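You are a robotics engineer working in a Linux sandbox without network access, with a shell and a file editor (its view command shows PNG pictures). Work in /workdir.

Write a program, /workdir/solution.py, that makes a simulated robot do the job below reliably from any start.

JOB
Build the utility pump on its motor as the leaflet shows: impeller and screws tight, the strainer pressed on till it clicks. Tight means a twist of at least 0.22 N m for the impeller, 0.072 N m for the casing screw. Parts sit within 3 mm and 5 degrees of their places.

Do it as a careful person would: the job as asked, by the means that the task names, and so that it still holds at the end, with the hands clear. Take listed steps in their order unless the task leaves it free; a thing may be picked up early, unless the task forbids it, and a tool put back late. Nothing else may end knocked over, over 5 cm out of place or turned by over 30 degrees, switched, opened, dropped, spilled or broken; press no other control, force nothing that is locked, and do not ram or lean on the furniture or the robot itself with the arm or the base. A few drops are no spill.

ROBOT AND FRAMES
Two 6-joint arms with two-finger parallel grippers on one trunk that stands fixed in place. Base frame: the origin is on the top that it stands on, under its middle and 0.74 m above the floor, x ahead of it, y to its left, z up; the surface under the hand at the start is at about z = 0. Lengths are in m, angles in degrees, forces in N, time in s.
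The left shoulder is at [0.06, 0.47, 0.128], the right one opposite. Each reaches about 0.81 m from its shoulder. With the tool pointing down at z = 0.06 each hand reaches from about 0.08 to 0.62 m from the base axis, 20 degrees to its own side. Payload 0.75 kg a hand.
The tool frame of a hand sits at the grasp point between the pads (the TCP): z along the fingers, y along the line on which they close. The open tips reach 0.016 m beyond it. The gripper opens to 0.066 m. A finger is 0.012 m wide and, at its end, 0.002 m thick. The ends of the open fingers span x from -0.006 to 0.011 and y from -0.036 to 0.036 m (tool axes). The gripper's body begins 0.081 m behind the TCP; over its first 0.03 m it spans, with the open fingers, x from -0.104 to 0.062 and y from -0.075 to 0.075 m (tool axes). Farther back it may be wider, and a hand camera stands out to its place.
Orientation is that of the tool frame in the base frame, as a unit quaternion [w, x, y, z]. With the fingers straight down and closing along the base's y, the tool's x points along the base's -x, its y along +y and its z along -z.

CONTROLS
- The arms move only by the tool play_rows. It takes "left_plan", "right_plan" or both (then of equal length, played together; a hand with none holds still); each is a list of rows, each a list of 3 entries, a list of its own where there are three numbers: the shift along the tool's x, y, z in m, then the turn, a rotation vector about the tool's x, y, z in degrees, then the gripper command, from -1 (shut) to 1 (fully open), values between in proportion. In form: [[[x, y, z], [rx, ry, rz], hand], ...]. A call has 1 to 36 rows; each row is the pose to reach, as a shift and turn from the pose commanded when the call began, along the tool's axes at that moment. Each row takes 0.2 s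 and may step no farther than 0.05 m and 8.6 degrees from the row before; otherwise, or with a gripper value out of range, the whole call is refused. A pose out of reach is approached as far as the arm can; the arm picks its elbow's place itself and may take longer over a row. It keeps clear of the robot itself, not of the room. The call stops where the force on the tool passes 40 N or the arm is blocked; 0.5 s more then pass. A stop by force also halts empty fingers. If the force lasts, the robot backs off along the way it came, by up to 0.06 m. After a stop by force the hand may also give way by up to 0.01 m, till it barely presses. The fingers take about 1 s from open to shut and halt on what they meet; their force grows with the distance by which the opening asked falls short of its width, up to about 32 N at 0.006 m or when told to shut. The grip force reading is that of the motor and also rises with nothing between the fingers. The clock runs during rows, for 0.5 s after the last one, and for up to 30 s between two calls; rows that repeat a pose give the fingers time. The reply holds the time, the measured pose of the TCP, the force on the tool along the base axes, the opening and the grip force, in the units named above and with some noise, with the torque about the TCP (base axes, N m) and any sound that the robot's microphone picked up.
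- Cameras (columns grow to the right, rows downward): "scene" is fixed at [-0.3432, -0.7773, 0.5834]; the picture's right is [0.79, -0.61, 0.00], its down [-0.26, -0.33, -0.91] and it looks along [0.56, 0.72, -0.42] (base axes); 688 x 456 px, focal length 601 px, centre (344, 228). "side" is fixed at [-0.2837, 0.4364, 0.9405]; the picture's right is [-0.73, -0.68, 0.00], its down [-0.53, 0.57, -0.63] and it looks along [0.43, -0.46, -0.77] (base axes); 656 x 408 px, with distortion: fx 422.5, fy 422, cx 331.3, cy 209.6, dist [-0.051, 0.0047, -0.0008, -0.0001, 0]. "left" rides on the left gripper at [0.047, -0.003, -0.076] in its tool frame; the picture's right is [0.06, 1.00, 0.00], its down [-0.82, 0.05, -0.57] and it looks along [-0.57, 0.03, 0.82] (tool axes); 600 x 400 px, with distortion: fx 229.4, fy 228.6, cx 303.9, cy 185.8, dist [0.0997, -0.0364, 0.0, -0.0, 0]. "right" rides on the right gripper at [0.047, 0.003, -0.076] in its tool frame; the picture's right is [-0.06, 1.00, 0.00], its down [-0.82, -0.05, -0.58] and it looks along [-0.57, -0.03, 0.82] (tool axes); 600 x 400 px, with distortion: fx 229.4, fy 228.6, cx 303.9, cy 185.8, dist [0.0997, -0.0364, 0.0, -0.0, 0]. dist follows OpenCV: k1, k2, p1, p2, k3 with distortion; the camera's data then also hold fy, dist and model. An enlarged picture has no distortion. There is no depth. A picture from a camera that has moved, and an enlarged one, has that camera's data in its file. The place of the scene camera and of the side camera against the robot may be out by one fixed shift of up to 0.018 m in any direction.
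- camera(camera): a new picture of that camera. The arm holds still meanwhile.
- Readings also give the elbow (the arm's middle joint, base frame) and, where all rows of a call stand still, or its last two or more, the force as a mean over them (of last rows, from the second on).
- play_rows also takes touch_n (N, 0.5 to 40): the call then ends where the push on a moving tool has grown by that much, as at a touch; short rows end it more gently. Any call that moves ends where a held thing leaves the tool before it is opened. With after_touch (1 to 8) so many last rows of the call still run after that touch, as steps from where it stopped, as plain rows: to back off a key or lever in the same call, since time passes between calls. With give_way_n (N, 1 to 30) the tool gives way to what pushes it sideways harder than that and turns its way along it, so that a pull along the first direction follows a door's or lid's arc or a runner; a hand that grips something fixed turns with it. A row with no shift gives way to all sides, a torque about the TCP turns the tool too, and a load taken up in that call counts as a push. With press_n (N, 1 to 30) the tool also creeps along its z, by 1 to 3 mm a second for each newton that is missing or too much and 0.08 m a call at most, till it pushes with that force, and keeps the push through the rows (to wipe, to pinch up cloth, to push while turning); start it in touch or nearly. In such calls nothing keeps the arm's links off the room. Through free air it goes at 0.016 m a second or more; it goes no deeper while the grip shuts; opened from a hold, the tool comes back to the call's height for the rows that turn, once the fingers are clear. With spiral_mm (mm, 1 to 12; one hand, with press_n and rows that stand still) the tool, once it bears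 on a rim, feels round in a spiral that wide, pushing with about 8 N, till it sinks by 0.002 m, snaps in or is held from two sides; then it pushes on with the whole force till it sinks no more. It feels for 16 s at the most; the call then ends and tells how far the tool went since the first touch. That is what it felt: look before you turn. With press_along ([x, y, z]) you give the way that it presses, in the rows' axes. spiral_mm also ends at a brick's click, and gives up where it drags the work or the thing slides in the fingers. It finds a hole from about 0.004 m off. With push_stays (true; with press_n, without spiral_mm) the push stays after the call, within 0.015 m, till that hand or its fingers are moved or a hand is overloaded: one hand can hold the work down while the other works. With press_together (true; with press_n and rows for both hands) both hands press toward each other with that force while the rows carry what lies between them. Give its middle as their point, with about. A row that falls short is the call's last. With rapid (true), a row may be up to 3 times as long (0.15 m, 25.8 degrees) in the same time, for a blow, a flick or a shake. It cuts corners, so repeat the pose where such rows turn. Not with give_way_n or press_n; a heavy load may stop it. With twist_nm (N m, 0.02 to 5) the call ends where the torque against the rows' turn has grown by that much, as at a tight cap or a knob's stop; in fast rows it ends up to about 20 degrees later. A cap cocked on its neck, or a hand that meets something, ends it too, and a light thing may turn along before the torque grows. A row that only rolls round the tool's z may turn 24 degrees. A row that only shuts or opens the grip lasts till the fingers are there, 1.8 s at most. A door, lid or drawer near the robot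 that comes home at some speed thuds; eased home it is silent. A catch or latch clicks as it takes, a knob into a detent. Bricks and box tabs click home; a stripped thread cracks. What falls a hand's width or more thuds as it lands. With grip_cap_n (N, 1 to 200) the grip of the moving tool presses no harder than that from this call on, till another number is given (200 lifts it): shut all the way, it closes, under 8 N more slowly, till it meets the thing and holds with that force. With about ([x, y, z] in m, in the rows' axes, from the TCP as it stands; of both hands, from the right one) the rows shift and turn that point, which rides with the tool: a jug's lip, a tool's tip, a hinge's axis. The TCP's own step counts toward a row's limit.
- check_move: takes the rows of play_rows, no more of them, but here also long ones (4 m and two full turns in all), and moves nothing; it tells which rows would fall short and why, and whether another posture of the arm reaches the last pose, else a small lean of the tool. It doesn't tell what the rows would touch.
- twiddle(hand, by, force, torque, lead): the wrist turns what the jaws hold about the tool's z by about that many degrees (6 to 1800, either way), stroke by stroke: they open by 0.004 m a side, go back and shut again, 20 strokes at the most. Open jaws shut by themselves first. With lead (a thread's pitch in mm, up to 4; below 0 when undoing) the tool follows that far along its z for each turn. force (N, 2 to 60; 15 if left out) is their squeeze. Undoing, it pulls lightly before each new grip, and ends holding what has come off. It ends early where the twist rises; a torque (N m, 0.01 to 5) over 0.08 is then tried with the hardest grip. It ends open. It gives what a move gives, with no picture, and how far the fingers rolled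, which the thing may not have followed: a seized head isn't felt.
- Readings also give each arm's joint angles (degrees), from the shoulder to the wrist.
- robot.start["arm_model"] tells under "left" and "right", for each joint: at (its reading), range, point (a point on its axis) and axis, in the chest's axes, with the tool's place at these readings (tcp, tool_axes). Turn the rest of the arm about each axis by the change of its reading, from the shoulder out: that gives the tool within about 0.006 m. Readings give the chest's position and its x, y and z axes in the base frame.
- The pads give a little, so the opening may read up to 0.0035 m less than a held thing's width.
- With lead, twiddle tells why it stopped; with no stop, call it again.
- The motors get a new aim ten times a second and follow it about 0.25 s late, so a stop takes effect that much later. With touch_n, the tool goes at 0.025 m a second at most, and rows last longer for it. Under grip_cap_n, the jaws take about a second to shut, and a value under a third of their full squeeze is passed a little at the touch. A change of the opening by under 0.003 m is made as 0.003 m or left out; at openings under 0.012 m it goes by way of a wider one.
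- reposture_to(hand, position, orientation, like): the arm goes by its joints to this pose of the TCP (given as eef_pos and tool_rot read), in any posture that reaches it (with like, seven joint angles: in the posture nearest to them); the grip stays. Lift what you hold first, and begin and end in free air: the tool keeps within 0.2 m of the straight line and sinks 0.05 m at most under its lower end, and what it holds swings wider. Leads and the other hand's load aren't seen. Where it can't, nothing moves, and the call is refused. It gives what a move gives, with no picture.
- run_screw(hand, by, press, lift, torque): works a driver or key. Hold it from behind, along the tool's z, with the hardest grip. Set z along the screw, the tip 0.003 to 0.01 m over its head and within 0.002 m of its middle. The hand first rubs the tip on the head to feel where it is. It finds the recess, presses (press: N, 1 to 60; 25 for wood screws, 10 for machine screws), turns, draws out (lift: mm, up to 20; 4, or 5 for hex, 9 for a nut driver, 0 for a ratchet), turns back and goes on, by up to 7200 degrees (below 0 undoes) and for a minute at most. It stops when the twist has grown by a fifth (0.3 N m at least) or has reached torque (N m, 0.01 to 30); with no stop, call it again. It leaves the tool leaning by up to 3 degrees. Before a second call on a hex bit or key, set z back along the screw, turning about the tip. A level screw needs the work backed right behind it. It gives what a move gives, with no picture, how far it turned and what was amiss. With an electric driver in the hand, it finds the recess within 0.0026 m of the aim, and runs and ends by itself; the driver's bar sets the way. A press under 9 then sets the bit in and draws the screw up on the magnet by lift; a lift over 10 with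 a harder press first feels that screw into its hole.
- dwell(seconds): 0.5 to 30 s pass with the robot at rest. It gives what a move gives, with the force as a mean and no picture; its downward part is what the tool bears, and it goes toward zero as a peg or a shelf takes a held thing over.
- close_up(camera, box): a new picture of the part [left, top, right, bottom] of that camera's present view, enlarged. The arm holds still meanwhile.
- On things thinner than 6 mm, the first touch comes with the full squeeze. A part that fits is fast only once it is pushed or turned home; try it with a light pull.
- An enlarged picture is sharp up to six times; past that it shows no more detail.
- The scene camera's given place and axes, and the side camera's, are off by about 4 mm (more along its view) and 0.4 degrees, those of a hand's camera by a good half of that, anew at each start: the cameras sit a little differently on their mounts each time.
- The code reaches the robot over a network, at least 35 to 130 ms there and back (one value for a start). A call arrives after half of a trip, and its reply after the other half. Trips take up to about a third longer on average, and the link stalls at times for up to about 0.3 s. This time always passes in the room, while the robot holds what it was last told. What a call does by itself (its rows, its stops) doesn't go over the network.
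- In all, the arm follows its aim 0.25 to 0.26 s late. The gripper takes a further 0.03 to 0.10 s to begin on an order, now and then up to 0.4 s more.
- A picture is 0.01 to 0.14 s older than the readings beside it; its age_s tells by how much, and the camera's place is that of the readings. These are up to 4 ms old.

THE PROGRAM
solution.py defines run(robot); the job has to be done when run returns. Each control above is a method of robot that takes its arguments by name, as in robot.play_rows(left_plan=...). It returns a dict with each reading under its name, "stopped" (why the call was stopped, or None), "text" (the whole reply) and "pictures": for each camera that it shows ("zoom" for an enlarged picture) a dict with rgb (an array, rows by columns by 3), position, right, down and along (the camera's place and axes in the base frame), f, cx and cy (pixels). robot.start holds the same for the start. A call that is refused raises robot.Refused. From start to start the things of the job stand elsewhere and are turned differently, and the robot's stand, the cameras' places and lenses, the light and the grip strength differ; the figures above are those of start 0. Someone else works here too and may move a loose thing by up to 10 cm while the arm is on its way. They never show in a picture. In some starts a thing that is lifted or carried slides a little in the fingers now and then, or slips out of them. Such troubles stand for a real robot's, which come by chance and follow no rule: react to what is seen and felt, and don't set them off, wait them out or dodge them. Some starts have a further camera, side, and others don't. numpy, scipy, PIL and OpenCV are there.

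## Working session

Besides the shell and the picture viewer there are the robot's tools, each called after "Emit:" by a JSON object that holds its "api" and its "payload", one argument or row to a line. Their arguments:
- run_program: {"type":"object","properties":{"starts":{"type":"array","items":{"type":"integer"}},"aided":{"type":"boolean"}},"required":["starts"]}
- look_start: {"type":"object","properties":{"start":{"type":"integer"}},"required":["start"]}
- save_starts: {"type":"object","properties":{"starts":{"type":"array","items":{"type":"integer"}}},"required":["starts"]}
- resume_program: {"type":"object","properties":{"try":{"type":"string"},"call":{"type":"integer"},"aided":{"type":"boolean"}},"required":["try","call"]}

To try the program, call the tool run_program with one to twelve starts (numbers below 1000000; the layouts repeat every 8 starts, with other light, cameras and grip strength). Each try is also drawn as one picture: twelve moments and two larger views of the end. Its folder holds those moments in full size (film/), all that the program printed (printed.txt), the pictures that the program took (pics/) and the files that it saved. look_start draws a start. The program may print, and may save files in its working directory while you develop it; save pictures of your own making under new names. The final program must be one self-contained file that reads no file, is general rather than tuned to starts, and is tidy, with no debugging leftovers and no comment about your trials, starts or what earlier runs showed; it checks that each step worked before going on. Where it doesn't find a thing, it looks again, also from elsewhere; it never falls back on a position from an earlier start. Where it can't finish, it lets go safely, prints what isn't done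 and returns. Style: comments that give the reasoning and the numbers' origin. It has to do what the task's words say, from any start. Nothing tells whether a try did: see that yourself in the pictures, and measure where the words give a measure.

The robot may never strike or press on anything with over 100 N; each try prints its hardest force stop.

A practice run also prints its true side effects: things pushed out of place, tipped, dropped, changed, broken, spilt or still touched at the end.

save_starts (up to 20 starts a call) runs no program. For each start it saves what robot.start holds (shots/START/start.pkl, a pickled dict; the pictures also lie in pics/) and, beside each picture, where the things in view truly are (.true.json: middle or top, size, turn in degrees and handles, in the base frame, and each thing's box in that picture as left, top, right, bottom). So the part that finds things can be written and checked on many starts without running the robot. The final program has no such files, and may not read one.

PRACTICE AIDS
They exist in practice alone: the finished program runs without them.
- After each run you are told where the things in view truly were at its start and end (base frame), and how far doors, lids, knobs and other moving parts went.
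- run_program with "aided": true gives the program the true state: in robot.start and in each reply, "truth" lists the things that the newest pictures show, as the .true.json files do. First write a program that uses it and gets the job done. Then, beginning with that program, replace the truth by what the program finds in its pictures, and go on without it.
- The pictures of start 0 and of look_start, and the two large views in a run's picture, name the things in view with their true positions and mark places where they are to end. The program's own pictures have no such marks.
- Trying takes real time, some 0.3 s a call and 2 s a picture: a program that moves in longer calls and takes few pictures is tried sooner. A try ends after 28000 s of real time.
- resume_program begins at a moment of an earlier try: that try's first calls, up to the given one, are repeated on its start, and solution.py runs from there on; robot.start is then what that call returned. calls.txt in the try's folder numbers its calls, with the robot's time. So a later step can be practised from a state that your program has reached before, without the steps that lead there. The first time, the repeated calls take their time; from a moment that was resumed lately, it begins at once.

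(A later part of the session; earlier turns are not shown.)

```bash
cd /workdir; cat src/g_job.py
```

```text
from f_hands import *  # BUILD-DROP


# ---------------------------------------------------------------------------------------
# The job, in the leaflet's order
# ---------------------------------------------------------------------------------------

# Where each part's foot belongs, above the motor's flange: measured on the built pump.
FOOT = {SEAT: 0.0, SEAL: 10 * MM, IMPELLER: 22 * MM, GASKET: 0.0, CASING: 3.6 * MM, STRAINER: 40.3 * MM}
EAR_HEIGHT = 39.2 * MM  # the tops of the casing's ears
SEATED = 40.1 * MM  # a screw head's underside, once it bears on its ear
SCREW_PITCH = 0.8 * MM
# Twist beyond the wrist's own friction. That is known to 0.03 N m only, so these are two
# thirds more than the job asks.
IMPELLER_TWIST, SCREW_TWIST = 0.36, 0.12


class Job(Hands):
    def __init__(self, robot):
        super().__init__(robot)
        self.calibrated = set()
        self.brought = set()  # parts that have been over the motor, and may be lying on it
        self.loose = {IMPELLER, STRAINER}  # parts that may look home without being fast
        self.screws = {}  # by ear: the pose of the screw in it
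        self.ears = {}  # by ear: the pose of its top

    # ----- steps that several parts share

    def home(self, part):
        return self.motor @ shift(z=FOOT[part])

    def handiest(self):
        return self.nearest_first(self.motor)[0]

    def on_motor(self, arm, part):
        """How high a part is above its place on the motor, at its highest point, and the
        bearing of that point. None if it doesn't show there."""
        if apart(arm.tool, self.motor) > 0.02 or part.radius > 0.04:
            self.look_at(arm, self.home(part)[:3, 3], 0.2)
        self.read_motor(arm)
        home = self.home(part)
        picture = arm.snap(*part.spots(home, 10 * MM))
        guesses = [home @ shift(z=more * MM) @ turn_z(turn) for more in (0, 3, 6, 10, 14) for turn in part.turns]
        on_shaft = part in (SEAT, SEAL, IMPELLER)
        seen = locate(picture, part.shape, guesses, 1.5 * MM, leeway(0.7, 3, 0.3 if on_shaft else 3, 4), [(MOTOR_BODY, self.motor)])
        high = (seen.place - home)[2, 3] + part.radius * np.sin(np.radians(tilt(seen.place)))
        if on_shaft:  # where the line of sight to it meets the shaft tells more than its size does
            eye, top = picture.frame[:3, 3], carry(seen.place, UP * part.height)
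            high += (top - eye)[2] * ((home[:2, 3] - top[:2]) @ (top - eye)[:2]) / np.sum((top - eye)[:2] ** 2)
        log("on motor", part.name, "%.2f" % seen.score, gap(home, seen.place)[:3] / MM, np.degrees(gap(home, seen.place)[3:]), "high %.1f" % (high / MM))  # BUILD-DROP
        if seen.score < FAIR or apart(seen.place, home) > 3 * MM:
            return None
        return high, bearing(-seen.place[:3, 2])

    def fetch(self, part, height):
        """Takes a part in such a way that the hand can bring it to a height over its place."""
        arm = self.take(part, shift(z=height) @ self.home(part))
        self.brought.add(part)
        return arm

    def bring(self, arm, heights, turn=0.0):
        """Lines a hand's load up over its place on the motor, and returns that place."""
        part, casing = arm.load.part, self.home(CASING)

        def look(target):
            nonlocal casing
            self.read_load(arm)
            if part is STRAINER:  # by now the casing hides the motor
                seen = locate(arm.snap(*CASING.spots(casing)), CASING.shape, [casing], 5 * MM,
                              leeway(2, 1, 0.5, 1), [(part.shape, arm.tool @ arm.load.held)])
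                casing = seen.place if seen.score > FAIR else casing
                return pose(target[:3, :3], carry(casing, UP * (FOOT[part] - FOOT[CASING])))
            if part is not CASING:
                self.read_motor(arm)
            return pose(target[:3, :3], self.home(part)[:3, 3])

        foot = self.home(part)[:3, 3]
        target = self.home(part) if part is CASING else facing(arm.load.held, foot, arm.outward(foot) + turn)
        return self.line_up(arm, target, heights, look)

    def press_on(self, part, heights, most, least=10):
        """Presses a part on from the last of some heights, which is 4 mm over what it goes onto."""
        arm = self.fetch(part, heights[1])
        for _ in range(4):
            target = self.bring(arm, heights)
            self.press(arm, target @ inverse(arm.load.held), arm.load.held[:3, 3], most, least)
            if arm.clicked:
                self.loose.discard(part)
            if (arm.tool @ arm.load.held - target)[2, 3] < heights[-1] - 6 * MM:
                self.let_go(arm)
                return arm
            arm.rise(15 * MM, 5 * MM)
        raise Trouble(f"the {part.name} keeps coming down on a rim")

    def mount(self, part, put, tolerance, push):
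        """Has a part put on the motor, unless an earlier try has left it there, and then
        pushed or turned on until it is fast and a picture shows it home."""
        arm = self.handiest()
        if part not in self.brought or self.on_motor(arm, part) is None:
            arm = put()
        for _ in range(4):
            seen = self.on_motor(arm, part)
            if seen is None:
                raise Trouble(f"the {part.name} doesn't show on the motor")
            if seen[0] < tolerance and part not in self.loose:
                self.built.append((part, shift(z=FOOT[part])))
                return
            arm = self.handiest()
            push(arm, seen[1])
        raise Trouble(f"the {part.name} stays loose, or {seen[0] / MM:.0f} mm high")

    # ----- the steps

    def get_ready(self):
        for arm in self.arms:
            if arm not in self.calibrated:
                self.read_fingers(arm)
                if MOTOR not in self.places:
                    self.find_motor(arm)
                self.calibrate(arm)
                self.calibrated.add(arm)
        self.search([CASING, GASKET, HOLDER, IMPELLER, STRAINER, DRIVER, SEAT, SEAL])

    def fit_ring(self, part):
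        """The seat slides down the shaft freely; the seal is tight on it and takes 20 N."""
        clear = MOTOR.height - FOOT[part]
        top = self.home(part)[:3, 3] + UP * part.height
        self.mount(part, lambda: self.press_on(part, (clear + 22 * MM, clear + 4 * MM), 30), 2.2 * MM,
                   lambda arm, _: self.push_with_tips(arm, top, arm.outward(top), 12 * MM, 40))

    def start_impeller(self):
        """The impeller only perches on the shaft's end, so it gets a first turn in the hand."""
        clear = MOTOR.height - FOOT[IMPELLER]
        arm = self.fetch(IMPELLER, clear + 4 * MM)
        target = self.bring(arm, (clear + 25 * MM, clear + 4 * MM), 135)
        if np.linalg.norm(arm.load.held[:2, 3]) > 2.5 * MM or tilt(arm.load.held) > 4:
            raise Trouble("the impeller has slid off the wrist's axis")
        arm.sink((arm.tool @ arm.load.held - target)[2, 3] - clear + 4 * MM)  # to the shaft, and 4 N onto it
        arm.roll_to(135, 12, twist_nm=0.1)
        self.let_go(arm)
        return arm

    def twist_up(self, arm, twist, step, steps):
        """Turns on step by step until the wrist's twist reaches a figure, and tells if it did."""
        for _ in range(steps):
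            if not arm.roll_to(arm.rolled + step):
                break
            readings = [arm.twist]
            while len(readings) < 3 and np.mean(readings) > twist - 0.03:  # a reading's noise is 0.02
                arm.hold_still()
                readings.append(arm.twist)
            log("  twist", np.array(readings), "roll %.1f" % arm.rolled)  # BUILD-DROP
            if np.mean(readings) >= twist:
                return True
        return False

    def turn_impeller(self, arm, _):
        """Strokes of 270 degrees, with a grip light enough to slip, then tightening with a hard one."""
        tips = FOOT[IMPELLER] - 2 * MM  # the pads then cover the disc's rim all the way down
        start = hand_pose(self.motor[:3, 3] + UP * (tips + TIPS), arm.outward(self.motor[:3, 3]) + 135)
        self.travel(arm, [shift(z=30 * MM) @ start], OPENING)
        if arm.come_down(start, np.zeros(3), 20 * MM) > 3 * MM:
            raise Trouble("the fingers came down on the impeller")
        free, tight = [], False
        for _ in range(12):  # 5.9 mm of thread at a pitch of 1.25 take 7 strokes
            arm.settle(start, np.zeros(3), 8 * MM)
            arm.shut(15)
            if abs(arm.opening - 2 * IMPELLER.radius) > 4 * MM:
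                break
            if arm.roll_to(135, 12, twist_nm=0.1):
                free.append(arm.twist)
            else:
                arm.shut()
                tight = self.twist_up(arm, np.median(free or [0.16]) + IMPELLER_TWIST, 2.5, 14)
            log("stroke", "%.0f" % arm.rolled, np.array(free), (arm.tool - start)[:3, 3] / MM, arm.force)  # BUILD-DROP
            if tight:
                self.loose.discard(IMPELLER)
                break
            arm.roll_to(-135, opening=OPENING)
        arm.open_to(OPENING)
        arm.rise(HOVER)

    def lay_gasket(self):
        """The finger inside the ring has to stay above the spigot, so the ring is let go
        6 mm up, where it sticks."""
        arm = self.fetch(GASKET, 22 * MM)
        target = self.bring(arm, (50 * MM, 22 * MM))
        arm.sink_to(target[2, 3] + 10.5 * MM, (0, 0, TIPS))
        self.let_go(arm, 8 * MM)
        return arm

    def push_gasket(self, arm, highest):
        """Pushed at one point, the ring would seesaw; so it is pushed at three."""
        for where in highest + np.array([0, 120, -120]):
            point = self.motor[:3, 3] + polar(47 * MM, where, GASKET.height)
            outward = arm.outward(point)
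            self.push_with_tips(arm, point, outward + wrap(where - 90 - outward, 180), 0.0, 25)

    def fit_casing(self):
        top = self.home(CASING)[:3, 3] + UP * CASING.height
        self.mount(CASING, lambda: self.press_on(CASING, (52 * MM, 33 * MM, 10 * MM), 25, 15), 2.5 * MM,
                   lambda arm, _: self.push_with_tips(arm, top, arm.outward(top), 30 * MM, 25))

    def see_screw(self, arm, ear, spread, picture=None):
        """Measures the place of the screw in an ear anew, and tells whether it shows."""
        screw = self.screws[ear]
        picture = picture or arm.snap((carry(screw, UP * SHANK), 0.032))
        screens = [(EAR_TOP, self.ears[ear])] + ([(arm.load.part.shape, arm.tool @ arm.load.held)] if arm.load else [])
        seen = locate(picture, SCREW.shape, [screw], 3 * MM, spread, screens)
        log("screw", ear, "%.2f" % seen.score, (seen.place - self.ears[ear])[:2, 3] / MM, "head %.2f" % ((seen.place[2, 3] + SHANK - MOTOR.rests) / MM))  # BUILD-DROP
        if seen.score > FAIR:
            self.screws[ear] = upright(seen.place)
        return seen.score > FAIR

    def insert_screw(self, ear):
        """Let go half way in, a screw drops down its ear to the thread in the flange."""
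        top = self.motor @ shift(*EARS[ear] * MM, EAR_HEIGHT)
        arm = self.take(SCREW, shift(z=20 * MM) @ top)
        self.ears[ear] = self.lower_into(arm, EAR_TOP, top, np.zeros(3), 18 * MM, arm.outward(top[:3, 3]))
        self.let_go(arm)
        self.screws[ear] = shift(z=-EAR_HEIGHT) @ self.ears[ear]
        if not self.see_screw(arm, ear, leeway(0.7, 2, 0.3)):
            raise Trouble("a screw doesn't show in its ear")

    def run_screw_down(self, ear):
        """The fingers are quicker than the driver and can't slip off, but are too weak to
        tighten. They stop short of the seat, as one seated screw would cock the casing."""
        arm, pads = self.handiest(), np.array([3 * MM, 0, TIPS])

        def tips():
            head = carry(self.screws[ear], UP * (SHANK - 1 * MM))
            return np.r_[head[:2], max(head[2], MOTOR.rests + EAR_HEIGHT + 1.8 * MM)]

        def hand(height):
            return grip_pose(tips() + UP * height, arm.outward(tips()) + 100, 0, pads)

        self.travel(arm, [hand(30 * MM)], 20 * MM)
        arm.land(hand(14 * MM), pads, 1.5 * MM)
        if not self.see_screw(arm, ear, leeway(1.5, 0.3, 0.3)):
            raise Trouble("a screw doesn't show in its ear")
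        arm.come_down(hand(0), pads, 8 * MM)
        for _ in range(13):
            if self.screws[ear][2, 3] + SHANK < MOTOR.rests + SEATED + 1.1 * MM:
                break
            arm.settle(hand(0), pads, 6 * MM)
            arm.shut()
            if arm.opening < 6 * MM:
                arm.open_to(20 * MM)
                raise Trouble("the fingers missed a screw's head")
            free = arm.roll_to(100, twist_nm=0.1)
            arm.roll_to(-100, opening=15 * MM)
            arm.hold_still()
            self.screws[ear] = shift(z=-SCREW_PITCH * 200 / 360) @ self.screws[ear]
            self.see_screw(arm, ear, leeway(0.1, 1, 0.1))
            if not free:
                break
        arm.open_to(20 * MM)
        arm.rise(30 * MM)

    def tighten_screw(self, ear):
        """Strokes of 275 degrees, of which up to 90 go by before the bit drops into the cross.
        For the far ears the driver has to lean, which the cross allows under a firm push."""
        arm = self.loaded_arm() or self.take(DRIVER)

        def recess():
            return carry(self.screws[ear], UP * SCREW.height)

        def hand(height, lean, tip=None):
            result = hand_pose((0, 0, 0), arm.outward(recess()), lean) @ turn_z(-140)
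            result[:3, 3] = recess() + UP * height - result[:3, :3] @ (arm.load.held[:3, 3] if tip is None else tip)
            return result

        def in_recess():
            miss = carry(arm.tool, tip) - recess()
            log("bit at", miss / MM, arm.force, "roll %.0f" % arm.rolled)  # BUILD-DROP
            return np.linalg.norm(miss[:2]) < 2.5 * MM and -9 * MM < miss[2] < -2.5 * MM

        lean = next((lean for lean in range(30) if arm.room(hand(18 * MM, lean)) > 4), 30)
        self.travel(arm, [hand(18 * MM, lean)])
        log("tighten", ear, "lean", lean)  # BUILD-DROP
        for _ in range(8):
            arm.roll_to(-140)
            arm.hold_still()
            picture = arm.snap(*DRIVER.spots(arm.tool @ arm.load.held), (recess(), 25 * MM))
            self.read_load(arm, picture)
            log_screws()  # BUILD-DROP
            tip = arm.load.held[:3, 3]
            if tip[2] < 79 * MM or tilt(arm.load.held) > 7:  # higher up, the pads' taper squeezes it out
                raise Trouble("the screwdriver has shifted in the fingers")
            self.see_screw(arm, ear, leeway(1.5, 0.3, 0.3), picture)
            arm.land(hand(3 * MM, lean), tip, 0.7 * MM)
            arm.sink(carry(arm.tool, tip)[2] - recess()[2] + 4.5 * MM, 2.6 * MM)
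            arm.glide(arm.aim + arm.strain(arm.joints, 11 * arm.tool[:3, 2], tip), 2)
            tight = False
            if in_recess():
                # With the wrist's axis on the screw, the driver swings into line by itself.
                arm.play([arm.aim + arm.joints_for(hand(0, lean, UP * tip[2])) - arm.joints_for(hand(0, lean))])
                # A faster turn would run on after the stop, and force the bit out of the cross.
                arm.roll_to(135, 4, twist_nm=SCREW_TWIST)
                tight = "torque" in str(arm.reply["stopped"]) and in_recess()
                log("rolled %.0f" % arm.rolled, tight, repr(arm.reply["stopped"]))  # BUILD-DROP
            arm.rise(recess()[2] + 13 * MM - carry(arm.tool, tip)[2], 6 * MM)
            if arm.adrift:
                arm.anchor()
            if tight:
                return
        raise Trouble("a screw doesn't get tight")

    def return_driver(self):
        arm = self.loaded_arm()
        if arm:
            self.put_back(arm)
        else:
            arm = self.nearest_first(self.find(DRIVER))[0]
            self.look_at(arm, carry(self.places[DRIVER], UP * DRIVER.height / 2), 0.22)
        if not self.look_again(arm, DRIVER, 5 * MM):
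            raise Trouble("the screwdriver doesn't show in its stand")

    def push_strainer(self, arm, _):
        """It drops on to 1 mm above its place, so only the click tells that it is fast. Of the
        arm's strain two thirds arrive, and the click may take 25 N."""
        top = self.home(STRAINER)[:3, 3] + UP * STRAINER.height
        self.push_with_tips(arm, top, arm.outward(top), 20 * MM, 45, 45)
        if arm.clicked:
            self.loose.discard(STRAINER)

    # ----- the whole

    def steps(self):
        ears = list(enumerate(("first", "second", "third")))
        return ([("find the motor and the parts", self.get_ready),
                 ("fit the seal seat", partial(self.fit_ring, SEAT)),
                 ("fit the shaft seal", partial(self.fit_ring, SEAL)),
                 ("screw the impeller on", partial(self.mount, IMPELLER, self.start_impeller, 2.5 * MM, self.turn_impeller)),
                 ("fit the gasket", partial(self.mount, GASKET, self.lay_gasket, 3 * MM, self.push_gasket)),
                 ("fit the casing", self.fit_casing)]
                + [(f"put the {nth} screw in", partial(self.insert_screw, ear)) for ear, nth in ears]
                + [(f"run the {nth} screw down", partial(self.run_screw_down, ear)) for ear, nth in ears]
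                # Twice round, as each screw may ease those before it.
                + [(f"{verb} the {nth} screw", partial(self.tighten_screw, ear))
                   for verb in ("tighten", "check") for ear, nth in ears]
                + [("put the screwdriver back", self.return_driver),
                   ("press the strainer on", partial(self.mount, STRAINER, partial(
                       self.press_on, STRAINER, (36 * MM, 17.5 * MM), 10), 2.5 * MM, self.push_strainer))])

    def back_off(self):
        """Frees the hands after trouble. A load goes back to its place, to be taken anew."""
        for arm in self.arms:
            if arm.tool[2, 3] < 0.25:
                arm.open_to(arm.opening + 6 * MM)
                arm.rise(HOVER, 6 * MM)
            if self.carrying(arm):
                self.put_back(arm)

    def attempt(self, name, step):
        for retry in range(5):
            self.grasp = None
            try:
                if retry:
                    self.back_off()
                step()
                return True
            except Trouble as trouble:
                print(f"Trying to {name}: {trouble}.")
                log("TROUBLE", name, trouble)  # BUILD-DROP
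                self.spoilt += [self.grasp] if self.grasp else []
        return False

    def withdraw(self):
        """Leaves the hands empty and clear of everything, whatever has gone before."""
        if self.loaded_arm() and not self.attempt("put down what is held", self.back_off):
            self.attempt("lay it on the bench", self.lay_down)
        for arm in self.arms:
            self.attempt(f"park the {arm.name} arm", partial(self.park, arm))


def run(robot):
    job = Job(robot)
    left = job.steps()
    while left and job.attempt(*left[0]):
        left.pop(0)
    job.withdraw()
    print("Not done: " + ", ".join(name for name, _ in left) + "." if left else "The pump is built.")
```

```bash
cd /workdir; cat src/f_hands.py
```

```text
from e_cell import *  # BUILD-DROP


# ---------------------------------------------------------------------------------------
# Taking, carrying and setting down
# ---------------------------------------------------------------------------------------

PAD = np.array([3.5, 0, 12]) * MM  # the middle of the pads' last 8 mm, in the tool's frame
TIP_CORNERS = np.array([(8.8, 0, 16), (-0.8, 0, 15.7)]) * MM
HOVER = 40 * MM  # how far over its grasp the hand first looks at a part


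class Grip:
    """How a part is taken, in mm and degrees.

    tips    the finger tips' height above its foot
    width   its width between the pads; they open by `spare` more
    aside   how far beside its axis the hand is
    turns   the headings that it allows, from the part's own; any, if there are none
    rolls   the wrist is to turn it, so it has to lie on the tool's axis
    """

    def __init__(self, tips, width, spare=22, aside=0, turns=(), rolls=False):
        self.tips, self.width, self.aside = tips * MM, width * MM, aside * MM
        self.opening, self.turns = min((width + spare) * MM, OPENING), np.array(turns)
        self.pad, self.leans = (np.zeros(3), (0,)) if rolls else (PAD, (0, 8, 16, 24, 32))


GRIPS = {
    SEAT: Grip(5, 22),
    SEAL: Grip(5, 19),
    IMPELLER: Grip(1.5, 56, rolls=True),
    # By its wall, clear of the rails. The wall has 24 facets, each as wide as a finger, which
    # can wedge in one and not come free; so the finger goes across the corner between two.
    GASKET: Grip(-4, 5.6, spare=10, aside=46.2, turns=[side + off for side in (0, 90, 180, 270) for off in (-7.5, 7.5)]),
    CASING: Grip(38, 37.6),  # by its neck
    SCREW: Grip(41, 9, spare=15),  # by its head
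    DRIVER: Grip(71, 33.3, turns=(0, 180), rolls=True),  # by the flats, where the handle is widest
    STRAINER: Grip(8, 52),
}


class Load:
    """A part in a hand: its pose in the tool's frame, and the place that it came from."""

    def __init__(self, part, held, origin, opening):
        self.part, self.held, self.origin, self.opening = part, held, origin, opening
        self.score = 1.0  # how well its outline has fitted in the hand
        self.hole = 0.0  # where along its holder it stood, if in one


def grip_pose(point, heading, lean=0.0, pad=PAD):
    """The hand with its pads on the upright line through a point, and its tips at its height."""
    result = hand_pose((0, 0, 0), heading, lean)
    result[:3, 3] = point - np.r_[carry(result, pad)[:2], carry(result, TIP_CORNERS)[:, 2].min()]
    return result


def facing(held, foot, heading):
    """The upright pose at `foot` of a round part whose hand is to have a given heading."""
    turned = hand_pose((0, 0, 0), heading) @ held
    return pose(swing(turned[:3, 2], UP) @ turned[:3, :3], foot)


def tilt(place):
    return angle_between(place[:3, 2] * np.sign(place[2, 2]), UP)


class Hands(Cell):
    def __init__(self, robot):
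        super().__init__(robot)
        self.grasp = None  # the latest one, as (part, arm, lean, turn)
        self.spoilt = []  # grasps that were followed by trouble

    # ----- taking

    def find(self, part):
        """Where a part is; if that isn't known, it is looked for, first where it last was."""
        if part not in self.places:
            if part is SCREW:
                self.find_screw()
            else:
                self.search([part], next((place for missed, place in self.misses[::-1] if missed is part), None))
        if part not in self.places:
            raise Trouble(f"the {part.name} is nowhere to be seen")
        return self.places[part]

    def forget(self, part):
        self.misses.append((part, self.places.pop(part)))

    def find_screw(self):
        """Looks into each of the holder's holes in turn."""
        for _ in range(3):
            holder = self.find(HOLDER)
            arm = self.nearest_first(holder)[0]
            self.look_at(arm, carry(holder, UP * HOLDER.height), 0.22)
            if not self.look_again(arm, HOLDER, 0.02):
                continue
            holder = self.places[HOLDER]
            for x in HOLDER_HOLES:
                self.places[SCREW] = upright(holder) @ shift(x * MM, 0, SCREW.rests)
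                if self.look_again(arm, SCREW, 4 * MM):
                    return

    def look_again(self, arm, part, reach):
        """Measures a part's place anew, or forgets that place if the part isn't there."""
        place, holder = self.places[part], part.stands_in
        picture = arm.snap(*part.spots(place, reach))
        screens = self.screens(arm) + ([(holder.shape, self.places.get(holder, shift(*place[:2, 3])))] if holder else [])
        seen = locate(picture, part.shape, [place], reach, leeway(3, 1, 2, 3) if holder else leeway(5, 3, 0.5, 3), screens)
        if seen.score < FAIR:
            self.forget(part)
            return False
        self.places[part] = seen.place if holder else upright(seen.place)
        return True

    def grasps(self, part, destination):
        """Ways to take a part, as (arm, lean, turn, the part's pose in the hand), best first.

        A hand that leans outward reaches farther, but an upright one grips better. The
        same grasp has to reach the destination too, and should be unlike any that failed.
        """
        place, grip, choices = upright(self.places[part]), GRIPS[part], []
        point = place[:3, 3] + UP * grip.tips
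        if part is GASKET and place[2, 3] < part.rests / 2:  # off its rails, the tips have to stay above the bench
            point[2] = place[2, 3] + 0.5 * MM
        for arm in self.arms:
            outward = arm.outward(point)
            turns = wrap(bearing(place[:3, 0]) - outward + grip.turns) if len(grip.turns) else range(-160, 161, 20)
            for lean, turn in ((lean, turn) for lean in grip.leans for turn in turns):
                heading = outward + turn
                grasp = grip_pose(point + polar(grip.aside, heading + 90), heading, lean, grip.pad)
                held = inverse(grasp) @ place
                poses = [grasp, shift(z=HOVER) @ grasp]
                if destination is not None:
                    foot = destination[:3, 3]
                    poses.append((destination if part is CASING else facing(held, foot, arm.outward(foot))) @ inverse(held))
                room = min(arm.room(each) for each in poses)
                if room > 1 and self.clearance(arm, [grasp], grip.opening, (part, part.stands_in)) > 4 * MM:
                    alike = sum(int(old[2] == lean) + int(abs(old[3] - turn) < 15) for old in self.spoilt if old[:2] == (part, arm))
                    cost = (lean + abs(turn) / 10 + 3 * max(0, 12 - room) + 5 * alike
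                            + 10 * apart(grasp, shift(*arm.chain.shoulder)))
                    choices.append((cost, arm, lean, turn, held))
        return [choice[1:] for choice in sorted(choices, key=lambda choice: choice[0])]

    def approach(self, part, destination):
        """Brings an open hand to 12 mm above its grasp, or tells that the part has gone."""
        self.find(part)
        for arm, lean, turn, held in self.grasps(part, destination):
            try:
                self.travel(arm, [shift(z=HOVER) @ self.places[part] @ inverse(held)], GRIPS[part].opening, HOVER)
                self.grasp = part, arm, lean, turn
                break
            except NoWay:
                continue
        else:
            del self.places[part]  # it is to be looked for anew, in case it lies elsewhere
            raise Trouble(f"neither arm can get at the {part.name}")
        log("approach", part.name, arm.name, "lean %.0f" % tilt(held), "turn %.0f" % arm.rolled)  # BUILD-DROP
        within = 0.6 * MM if part.stands_in else 1 * MM
        for look in range(4):
            if not self.look_again(arm, part, 5 * MM if look or part is SCREW else 20 * MM):
                return None
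            above = shift(z=12 * MM) @ self.places[part] @ inverse(held)
            if look and np.linalg.norm((carry(arm.tool, PAD) - carry(above, PAD))[:2]) < 1.5 * within:
                break
            arm.land(above, PAD, within)
        return arm, held

    def take(self, part, destination=None):
        """Takes a part up, with whichever arm suits, and tells which that is."""
        for _ in range(4):
            found = self.approach(part, destination)
            if found:
                break
        else:
            raise Trouble(f"the {part.name} is never where it was seen")
        arm, held = found
        place, holder = self.places[part], part.stands_in
        if arm.sink_to((place @ inverse(held))[2, 3]) > 2.5 * MM:
            raise Trouble(f"the fingers came down on the {part.name}")
        arm.shut()
        log("shut %.1f" % (arm.opening / MM), gap(place @ inverse(held), arm.tool)[:3] / MM, arm.force)  # BUILD-DROP
        if not -3.5 * MM < arm.opening - GRIPS[part].width < 2 * MM:  # the pads give that much
            arm.open_to(GRIPS[part].opening)
            raise Trouble(f"the fingers didn't shut on the {part.name} as they should")
        # The fingers centre the part; along the pads it stays where it was.
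        actual = inverse(arm.tool) @ place
        actual[1, 3] = held[1, 3]
        arm.load = Load(part, actual, self.places.pop(part), arm.opening)
        if holder is STAND:
            self.see_stand(arm)
        if holder is HOLDER:
            along = carry(inverse(self.places[HOLDER]), place[:3, 3])[0]
            arm.load.hole = min(HOLDER_HOLES, key=lambda x: abs(x * MM - along)) * MM
        if not (arm.rise(holder.height + 12 * MM, 4 * MM) if holder else arm.rise(30 * MM)):
            raise Trouble(f"the {part.name} didn't come up freely")
        if holder:
            self.read_load(arm)
        return arm

    def see_stand(self, arm):
        """Notes the place of the stand under the driver, which is to go back into it."""
        guess = shift(*arm.load.origin[:2, 3], arm.load.origin[2, 3] - DRIVER.rests)
        self.places[STAND] = upright(locate(
            arm.snap(*STAND.spots(guess)), STAND.shape, [guess @ turn_z(turn) for turn in STAND.turns],
            3 * MM, leeway(1, 1, 0.3, 4), self.screens(arm)).place)

    # ----- carrying

    def carrying(self, arm):
        """Tells whether the fingers still have their load."""
        if arm.load and arm.opening < 0.6 * arm.load.opening:
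            self.misses.append((arm.load.part, arm.tool @ arm.load.held))
            arm.load = None
        return arm.load is not None

    def loaded_arm(self):
        return next((arm for arm in self.arms if self.carrying(arm)), None)

    def read_load(self, arm, picture=None, screens=()):
        """Measures how the load sits in the fingers, where it may have slid or swung."""
        part, load = arm.load.part, arm.load
        if not self.carrying(arm):
            raise Trouble(f"the {part.name} has slipped out of the fingers")
        place = arm.tool @ load.held
        picture = picture or arm.snap(*part.spots(place))
        masked = picture.masked
        if part.stands_in:  # the fingers' mask would cover most of a head or a handle
            picture.masked = 0 * masked
        seen = locate(picture, part.shape, [place], 0, leeway(2, 3, 3, 3), screens)
        if seen.score < 0.9 * load.score:
            swings = sorted(np.arange(-9, 9.1, 1.5), key=abs) if part.stands_in else (0,)  # only long things swing
            guesses = [arm.tool @ shift(*PAD + UP * slide * MM) @ pose(spin([0, np.radians(swung), 0])) @ shift(*-PAD)
                       @ load.held for slide in (0, -3, 3, -6) for swung in swings]
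            seen = locate(picture, part.shape, guesses, 5 * MM, leeway(2, 3, 3, 3), screens, level=False)
            load.score = seen.score
        picture.masked = masked
        if seen.score < FAIR:
            raise Trouble(f"the {part.name} doesn't show in the fingers as it should")
        load.held = inverse(arm.tool) @ seen.place
        log("held", part.name, "%.2f" % seen.score, load.held[:3, 3] / MM, np.degrees(load.held[:2, 2]), "open %.1f" % (arm.opening / MM))  # BUILD-DROP

    def line_up(self, arm, target, heights, look):
        """Brings the load over a target pose, to one height after another. In between,
        `look(target)` measures both the load and the target anew, and returns the latter."""
        def hand(height):
            return shift(z=height) @ target @ inverse(arm.load.held)

        self.travel(arm, [arm.within_reach(hand(heights[0]))])
        for count, height in enumerate(heights[1:] + heights[-1:] * 3):
            target = look(target)
            log("line up", (arm.tool @ arm.load.held - target)[:3, 3] / MM)  # BUILD-DROP
            if count >= len(heights) - 1 and apart(arm.tool @ arm.load.held, target) < 0.7 * MM:
                break
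            arm.land(hand(height), arm.load.held[:3, 3], 0.5 * MM if height == heights[-1] else 1.5 * MM)
        return target

    # ----- setting down

    def press(self, arm, home, point, most, least=10):
        """Pushes a point of the hand down to where it is in the pose `home`, or until a click.

        The aim runs 6 mm ahead of the hand. Whenever that stalls, the arm is strained by
        5 N more: up to `least` once it is home, and up to `most` before.
        """
        floor, force, before = carry(home, point)[2], 0, np.inf
        arm.clicked = False
        for _ in range(24):
            ahead = max(carry(arm.tool, point)[2] - 6 * MM - floor, 0)
            joints = arm.joints_for(shift(z=ahead) @ home, arm.joints)
            if not arm.glide(joints + arm.lead(joints) + arm.strain(joints, -UP * force, point), 3) or arm.clicked:
                break
            height = carry(arm.tool, point)[2]
            log("  push", force, (carry(arm.tool, point) - carry(home, point)) / MM, arm.force)  # BUILD-DROP
            if before - height < 2.5 * MM:
                if force >= (least if height < floor + 1 * MM else most):
                    break
                force += 5
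            before = height
        # Without its strain the hand won't lurch when the fingers open.
        joints = arm.joints_for(shift(z=carry(arm.tool, point)[2] - floor) @ home, arm.joints)
        arm.glide(joints + arm.lead(joints, 0.0), 3)

    def let_go(self, arm, spare=12 * MM):
        opening, arm.load = arm.load.opening + spare, None
        arm.open_to(opening)
        arm.rise(HOVER)

    def lower_into(self, arm, shape, place, mouth, depth, heading=None):
        """Lowers the tip of a screw or the driver into a hole. The hole's `mouth` is a point
        of a shape that shows in the same pictures as the tip, so that errors of the camera's
        pose cancel. Returns that shape's place."""
        part = arm.load.part

        def look(target):
            nonlocal place
            picture = arm.snap(*part.spots(arm.tool @ arm.load.held), (carry(place, mouth), 25 * MM))
            self.read_load(arm, picture)
            seen = locate(picture, shape, [place], 5 * MM, leeway(2, 0.1, 0.3, 1), [(part.shape, arm.tool @ arm.load.held)])
            if seen.score < FAIR:
                raise Trouble(f"the hole for the {part.name} doesn't show")
            place = upright(seen.place)
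            return pose(target[:3, :3], carry(place, mouth))

        target = (pose(upright(arm.load.origin)[:3, :3], carry(place, mouth)) if heading is None
                  else facing(arm.load.held, carry(place, mouth), heading))
        for _ in range(3):
            target = self.line_up(arm, target, (36 * MM, 15 * MM, 6 * MM), look)
            short = arm.sink_to(target[2, 3] - 6 * MM, arm.load.held[:3, 3])
            # A tip that meets the rim may push the part up in the fingers instead of stopping them.
            self.read_load(arm, screens=[(shape, place)])
            miss = (arm.tool @ arm.load.held - target)[:3, 3]
            log("lowered", miss / MM, "%.1f" % (short / MM), arm.force)  # BUILD-DROP
            if miss[2] < -3.5 * MM and np.linalg.norm(miss[:2]) < 2.5 * MM:
                if arm.sink_to(target[2, 3] - depth, arm.load.held[:3, 3]) < depth / 3:
                    return place
            arm.rise(target[2, 3] + 15 * MM - (arm.tool @ arm.load.held)[2, 3], 4 * MM)
        raise Trouble(f"the {part.name} doesn't go into its hole")

    def put_back(self, arm):
        """Returns the load to where it was taken from, turned as it was."""
        part, origin, holder = arm.load.part, arm.load.origin, arm.load.part.stands_in
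        if holder:
            mouth = np.array([arm.load.hole, 0, holder.height])
            for _ in range(3):  # the holder may have been moved meanwhile
                origin[:2, 3] = carry(self.find(holder), mouth)[:2]
                self.travel(arm, [arm.within_reach(shift(z=0.07) @ origin @ inverse(arm.load.held))])
                if self.look_again(arm, holder, 20 * MM):
                    break
            place = self.lower_into(arm, holder.shape, self.find(holder), mouth, holder.height - part.rests - 2 * MM)
            origin[:2, 3] = carry(place, mouth)[:2]
        else:
            self.travel(arm, [shift(z=HOVER) @ origin @ inverse(arm.load.held)])
            arm.come_down(origin @ inverse(arm.load.held), PAD, 8 * MM)
        self.let_go(arm)
        self.places[part] = origin

    def lay_down(self):
        """The last resort for a load: onto the bench, at the clearest of some spots."""
        arm = self.loaded_arm()
        if arm is None:
            return
        held = arm.load.held
        spots = [np.array([x, y * arm.side, 0]) for x in (0.15, 0.22, 0.29) for y in (0.2, 0.3, 0.4, 0.5)]
        goal = max((facing(held, spot, arm.outward(spot)) @ inverse(held) for spot in spots),
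                   key=lambda goal: self.clearance(arm, [goal]) if arm.room(goal) > 3 else -1)
        self.travel(arm, [shift(z=HOVER) @ goal])
        arm.come_down(goal, PAD, 8 * MM)
        self.let_go(arm)

    def push_with_tips(self, arm, point, heading, opening, most, least=10):
        """Pushes on a point with the finger tips, from straight above."""
        tips = TIP_CORNERS.mean(0)
        home = grip_pose(point, heading, 0, tips)
        self.travel(arm, [shift(z=height) @ home for height in (45 * MM, 65 * MM)], opening)
        arm.land(shift(z=15 * MM) @ home, tips, 0.8 * MM)
        self.press(arm, home, tips, most, least)
        arm.rise(HOVER + 5 * MM)
```

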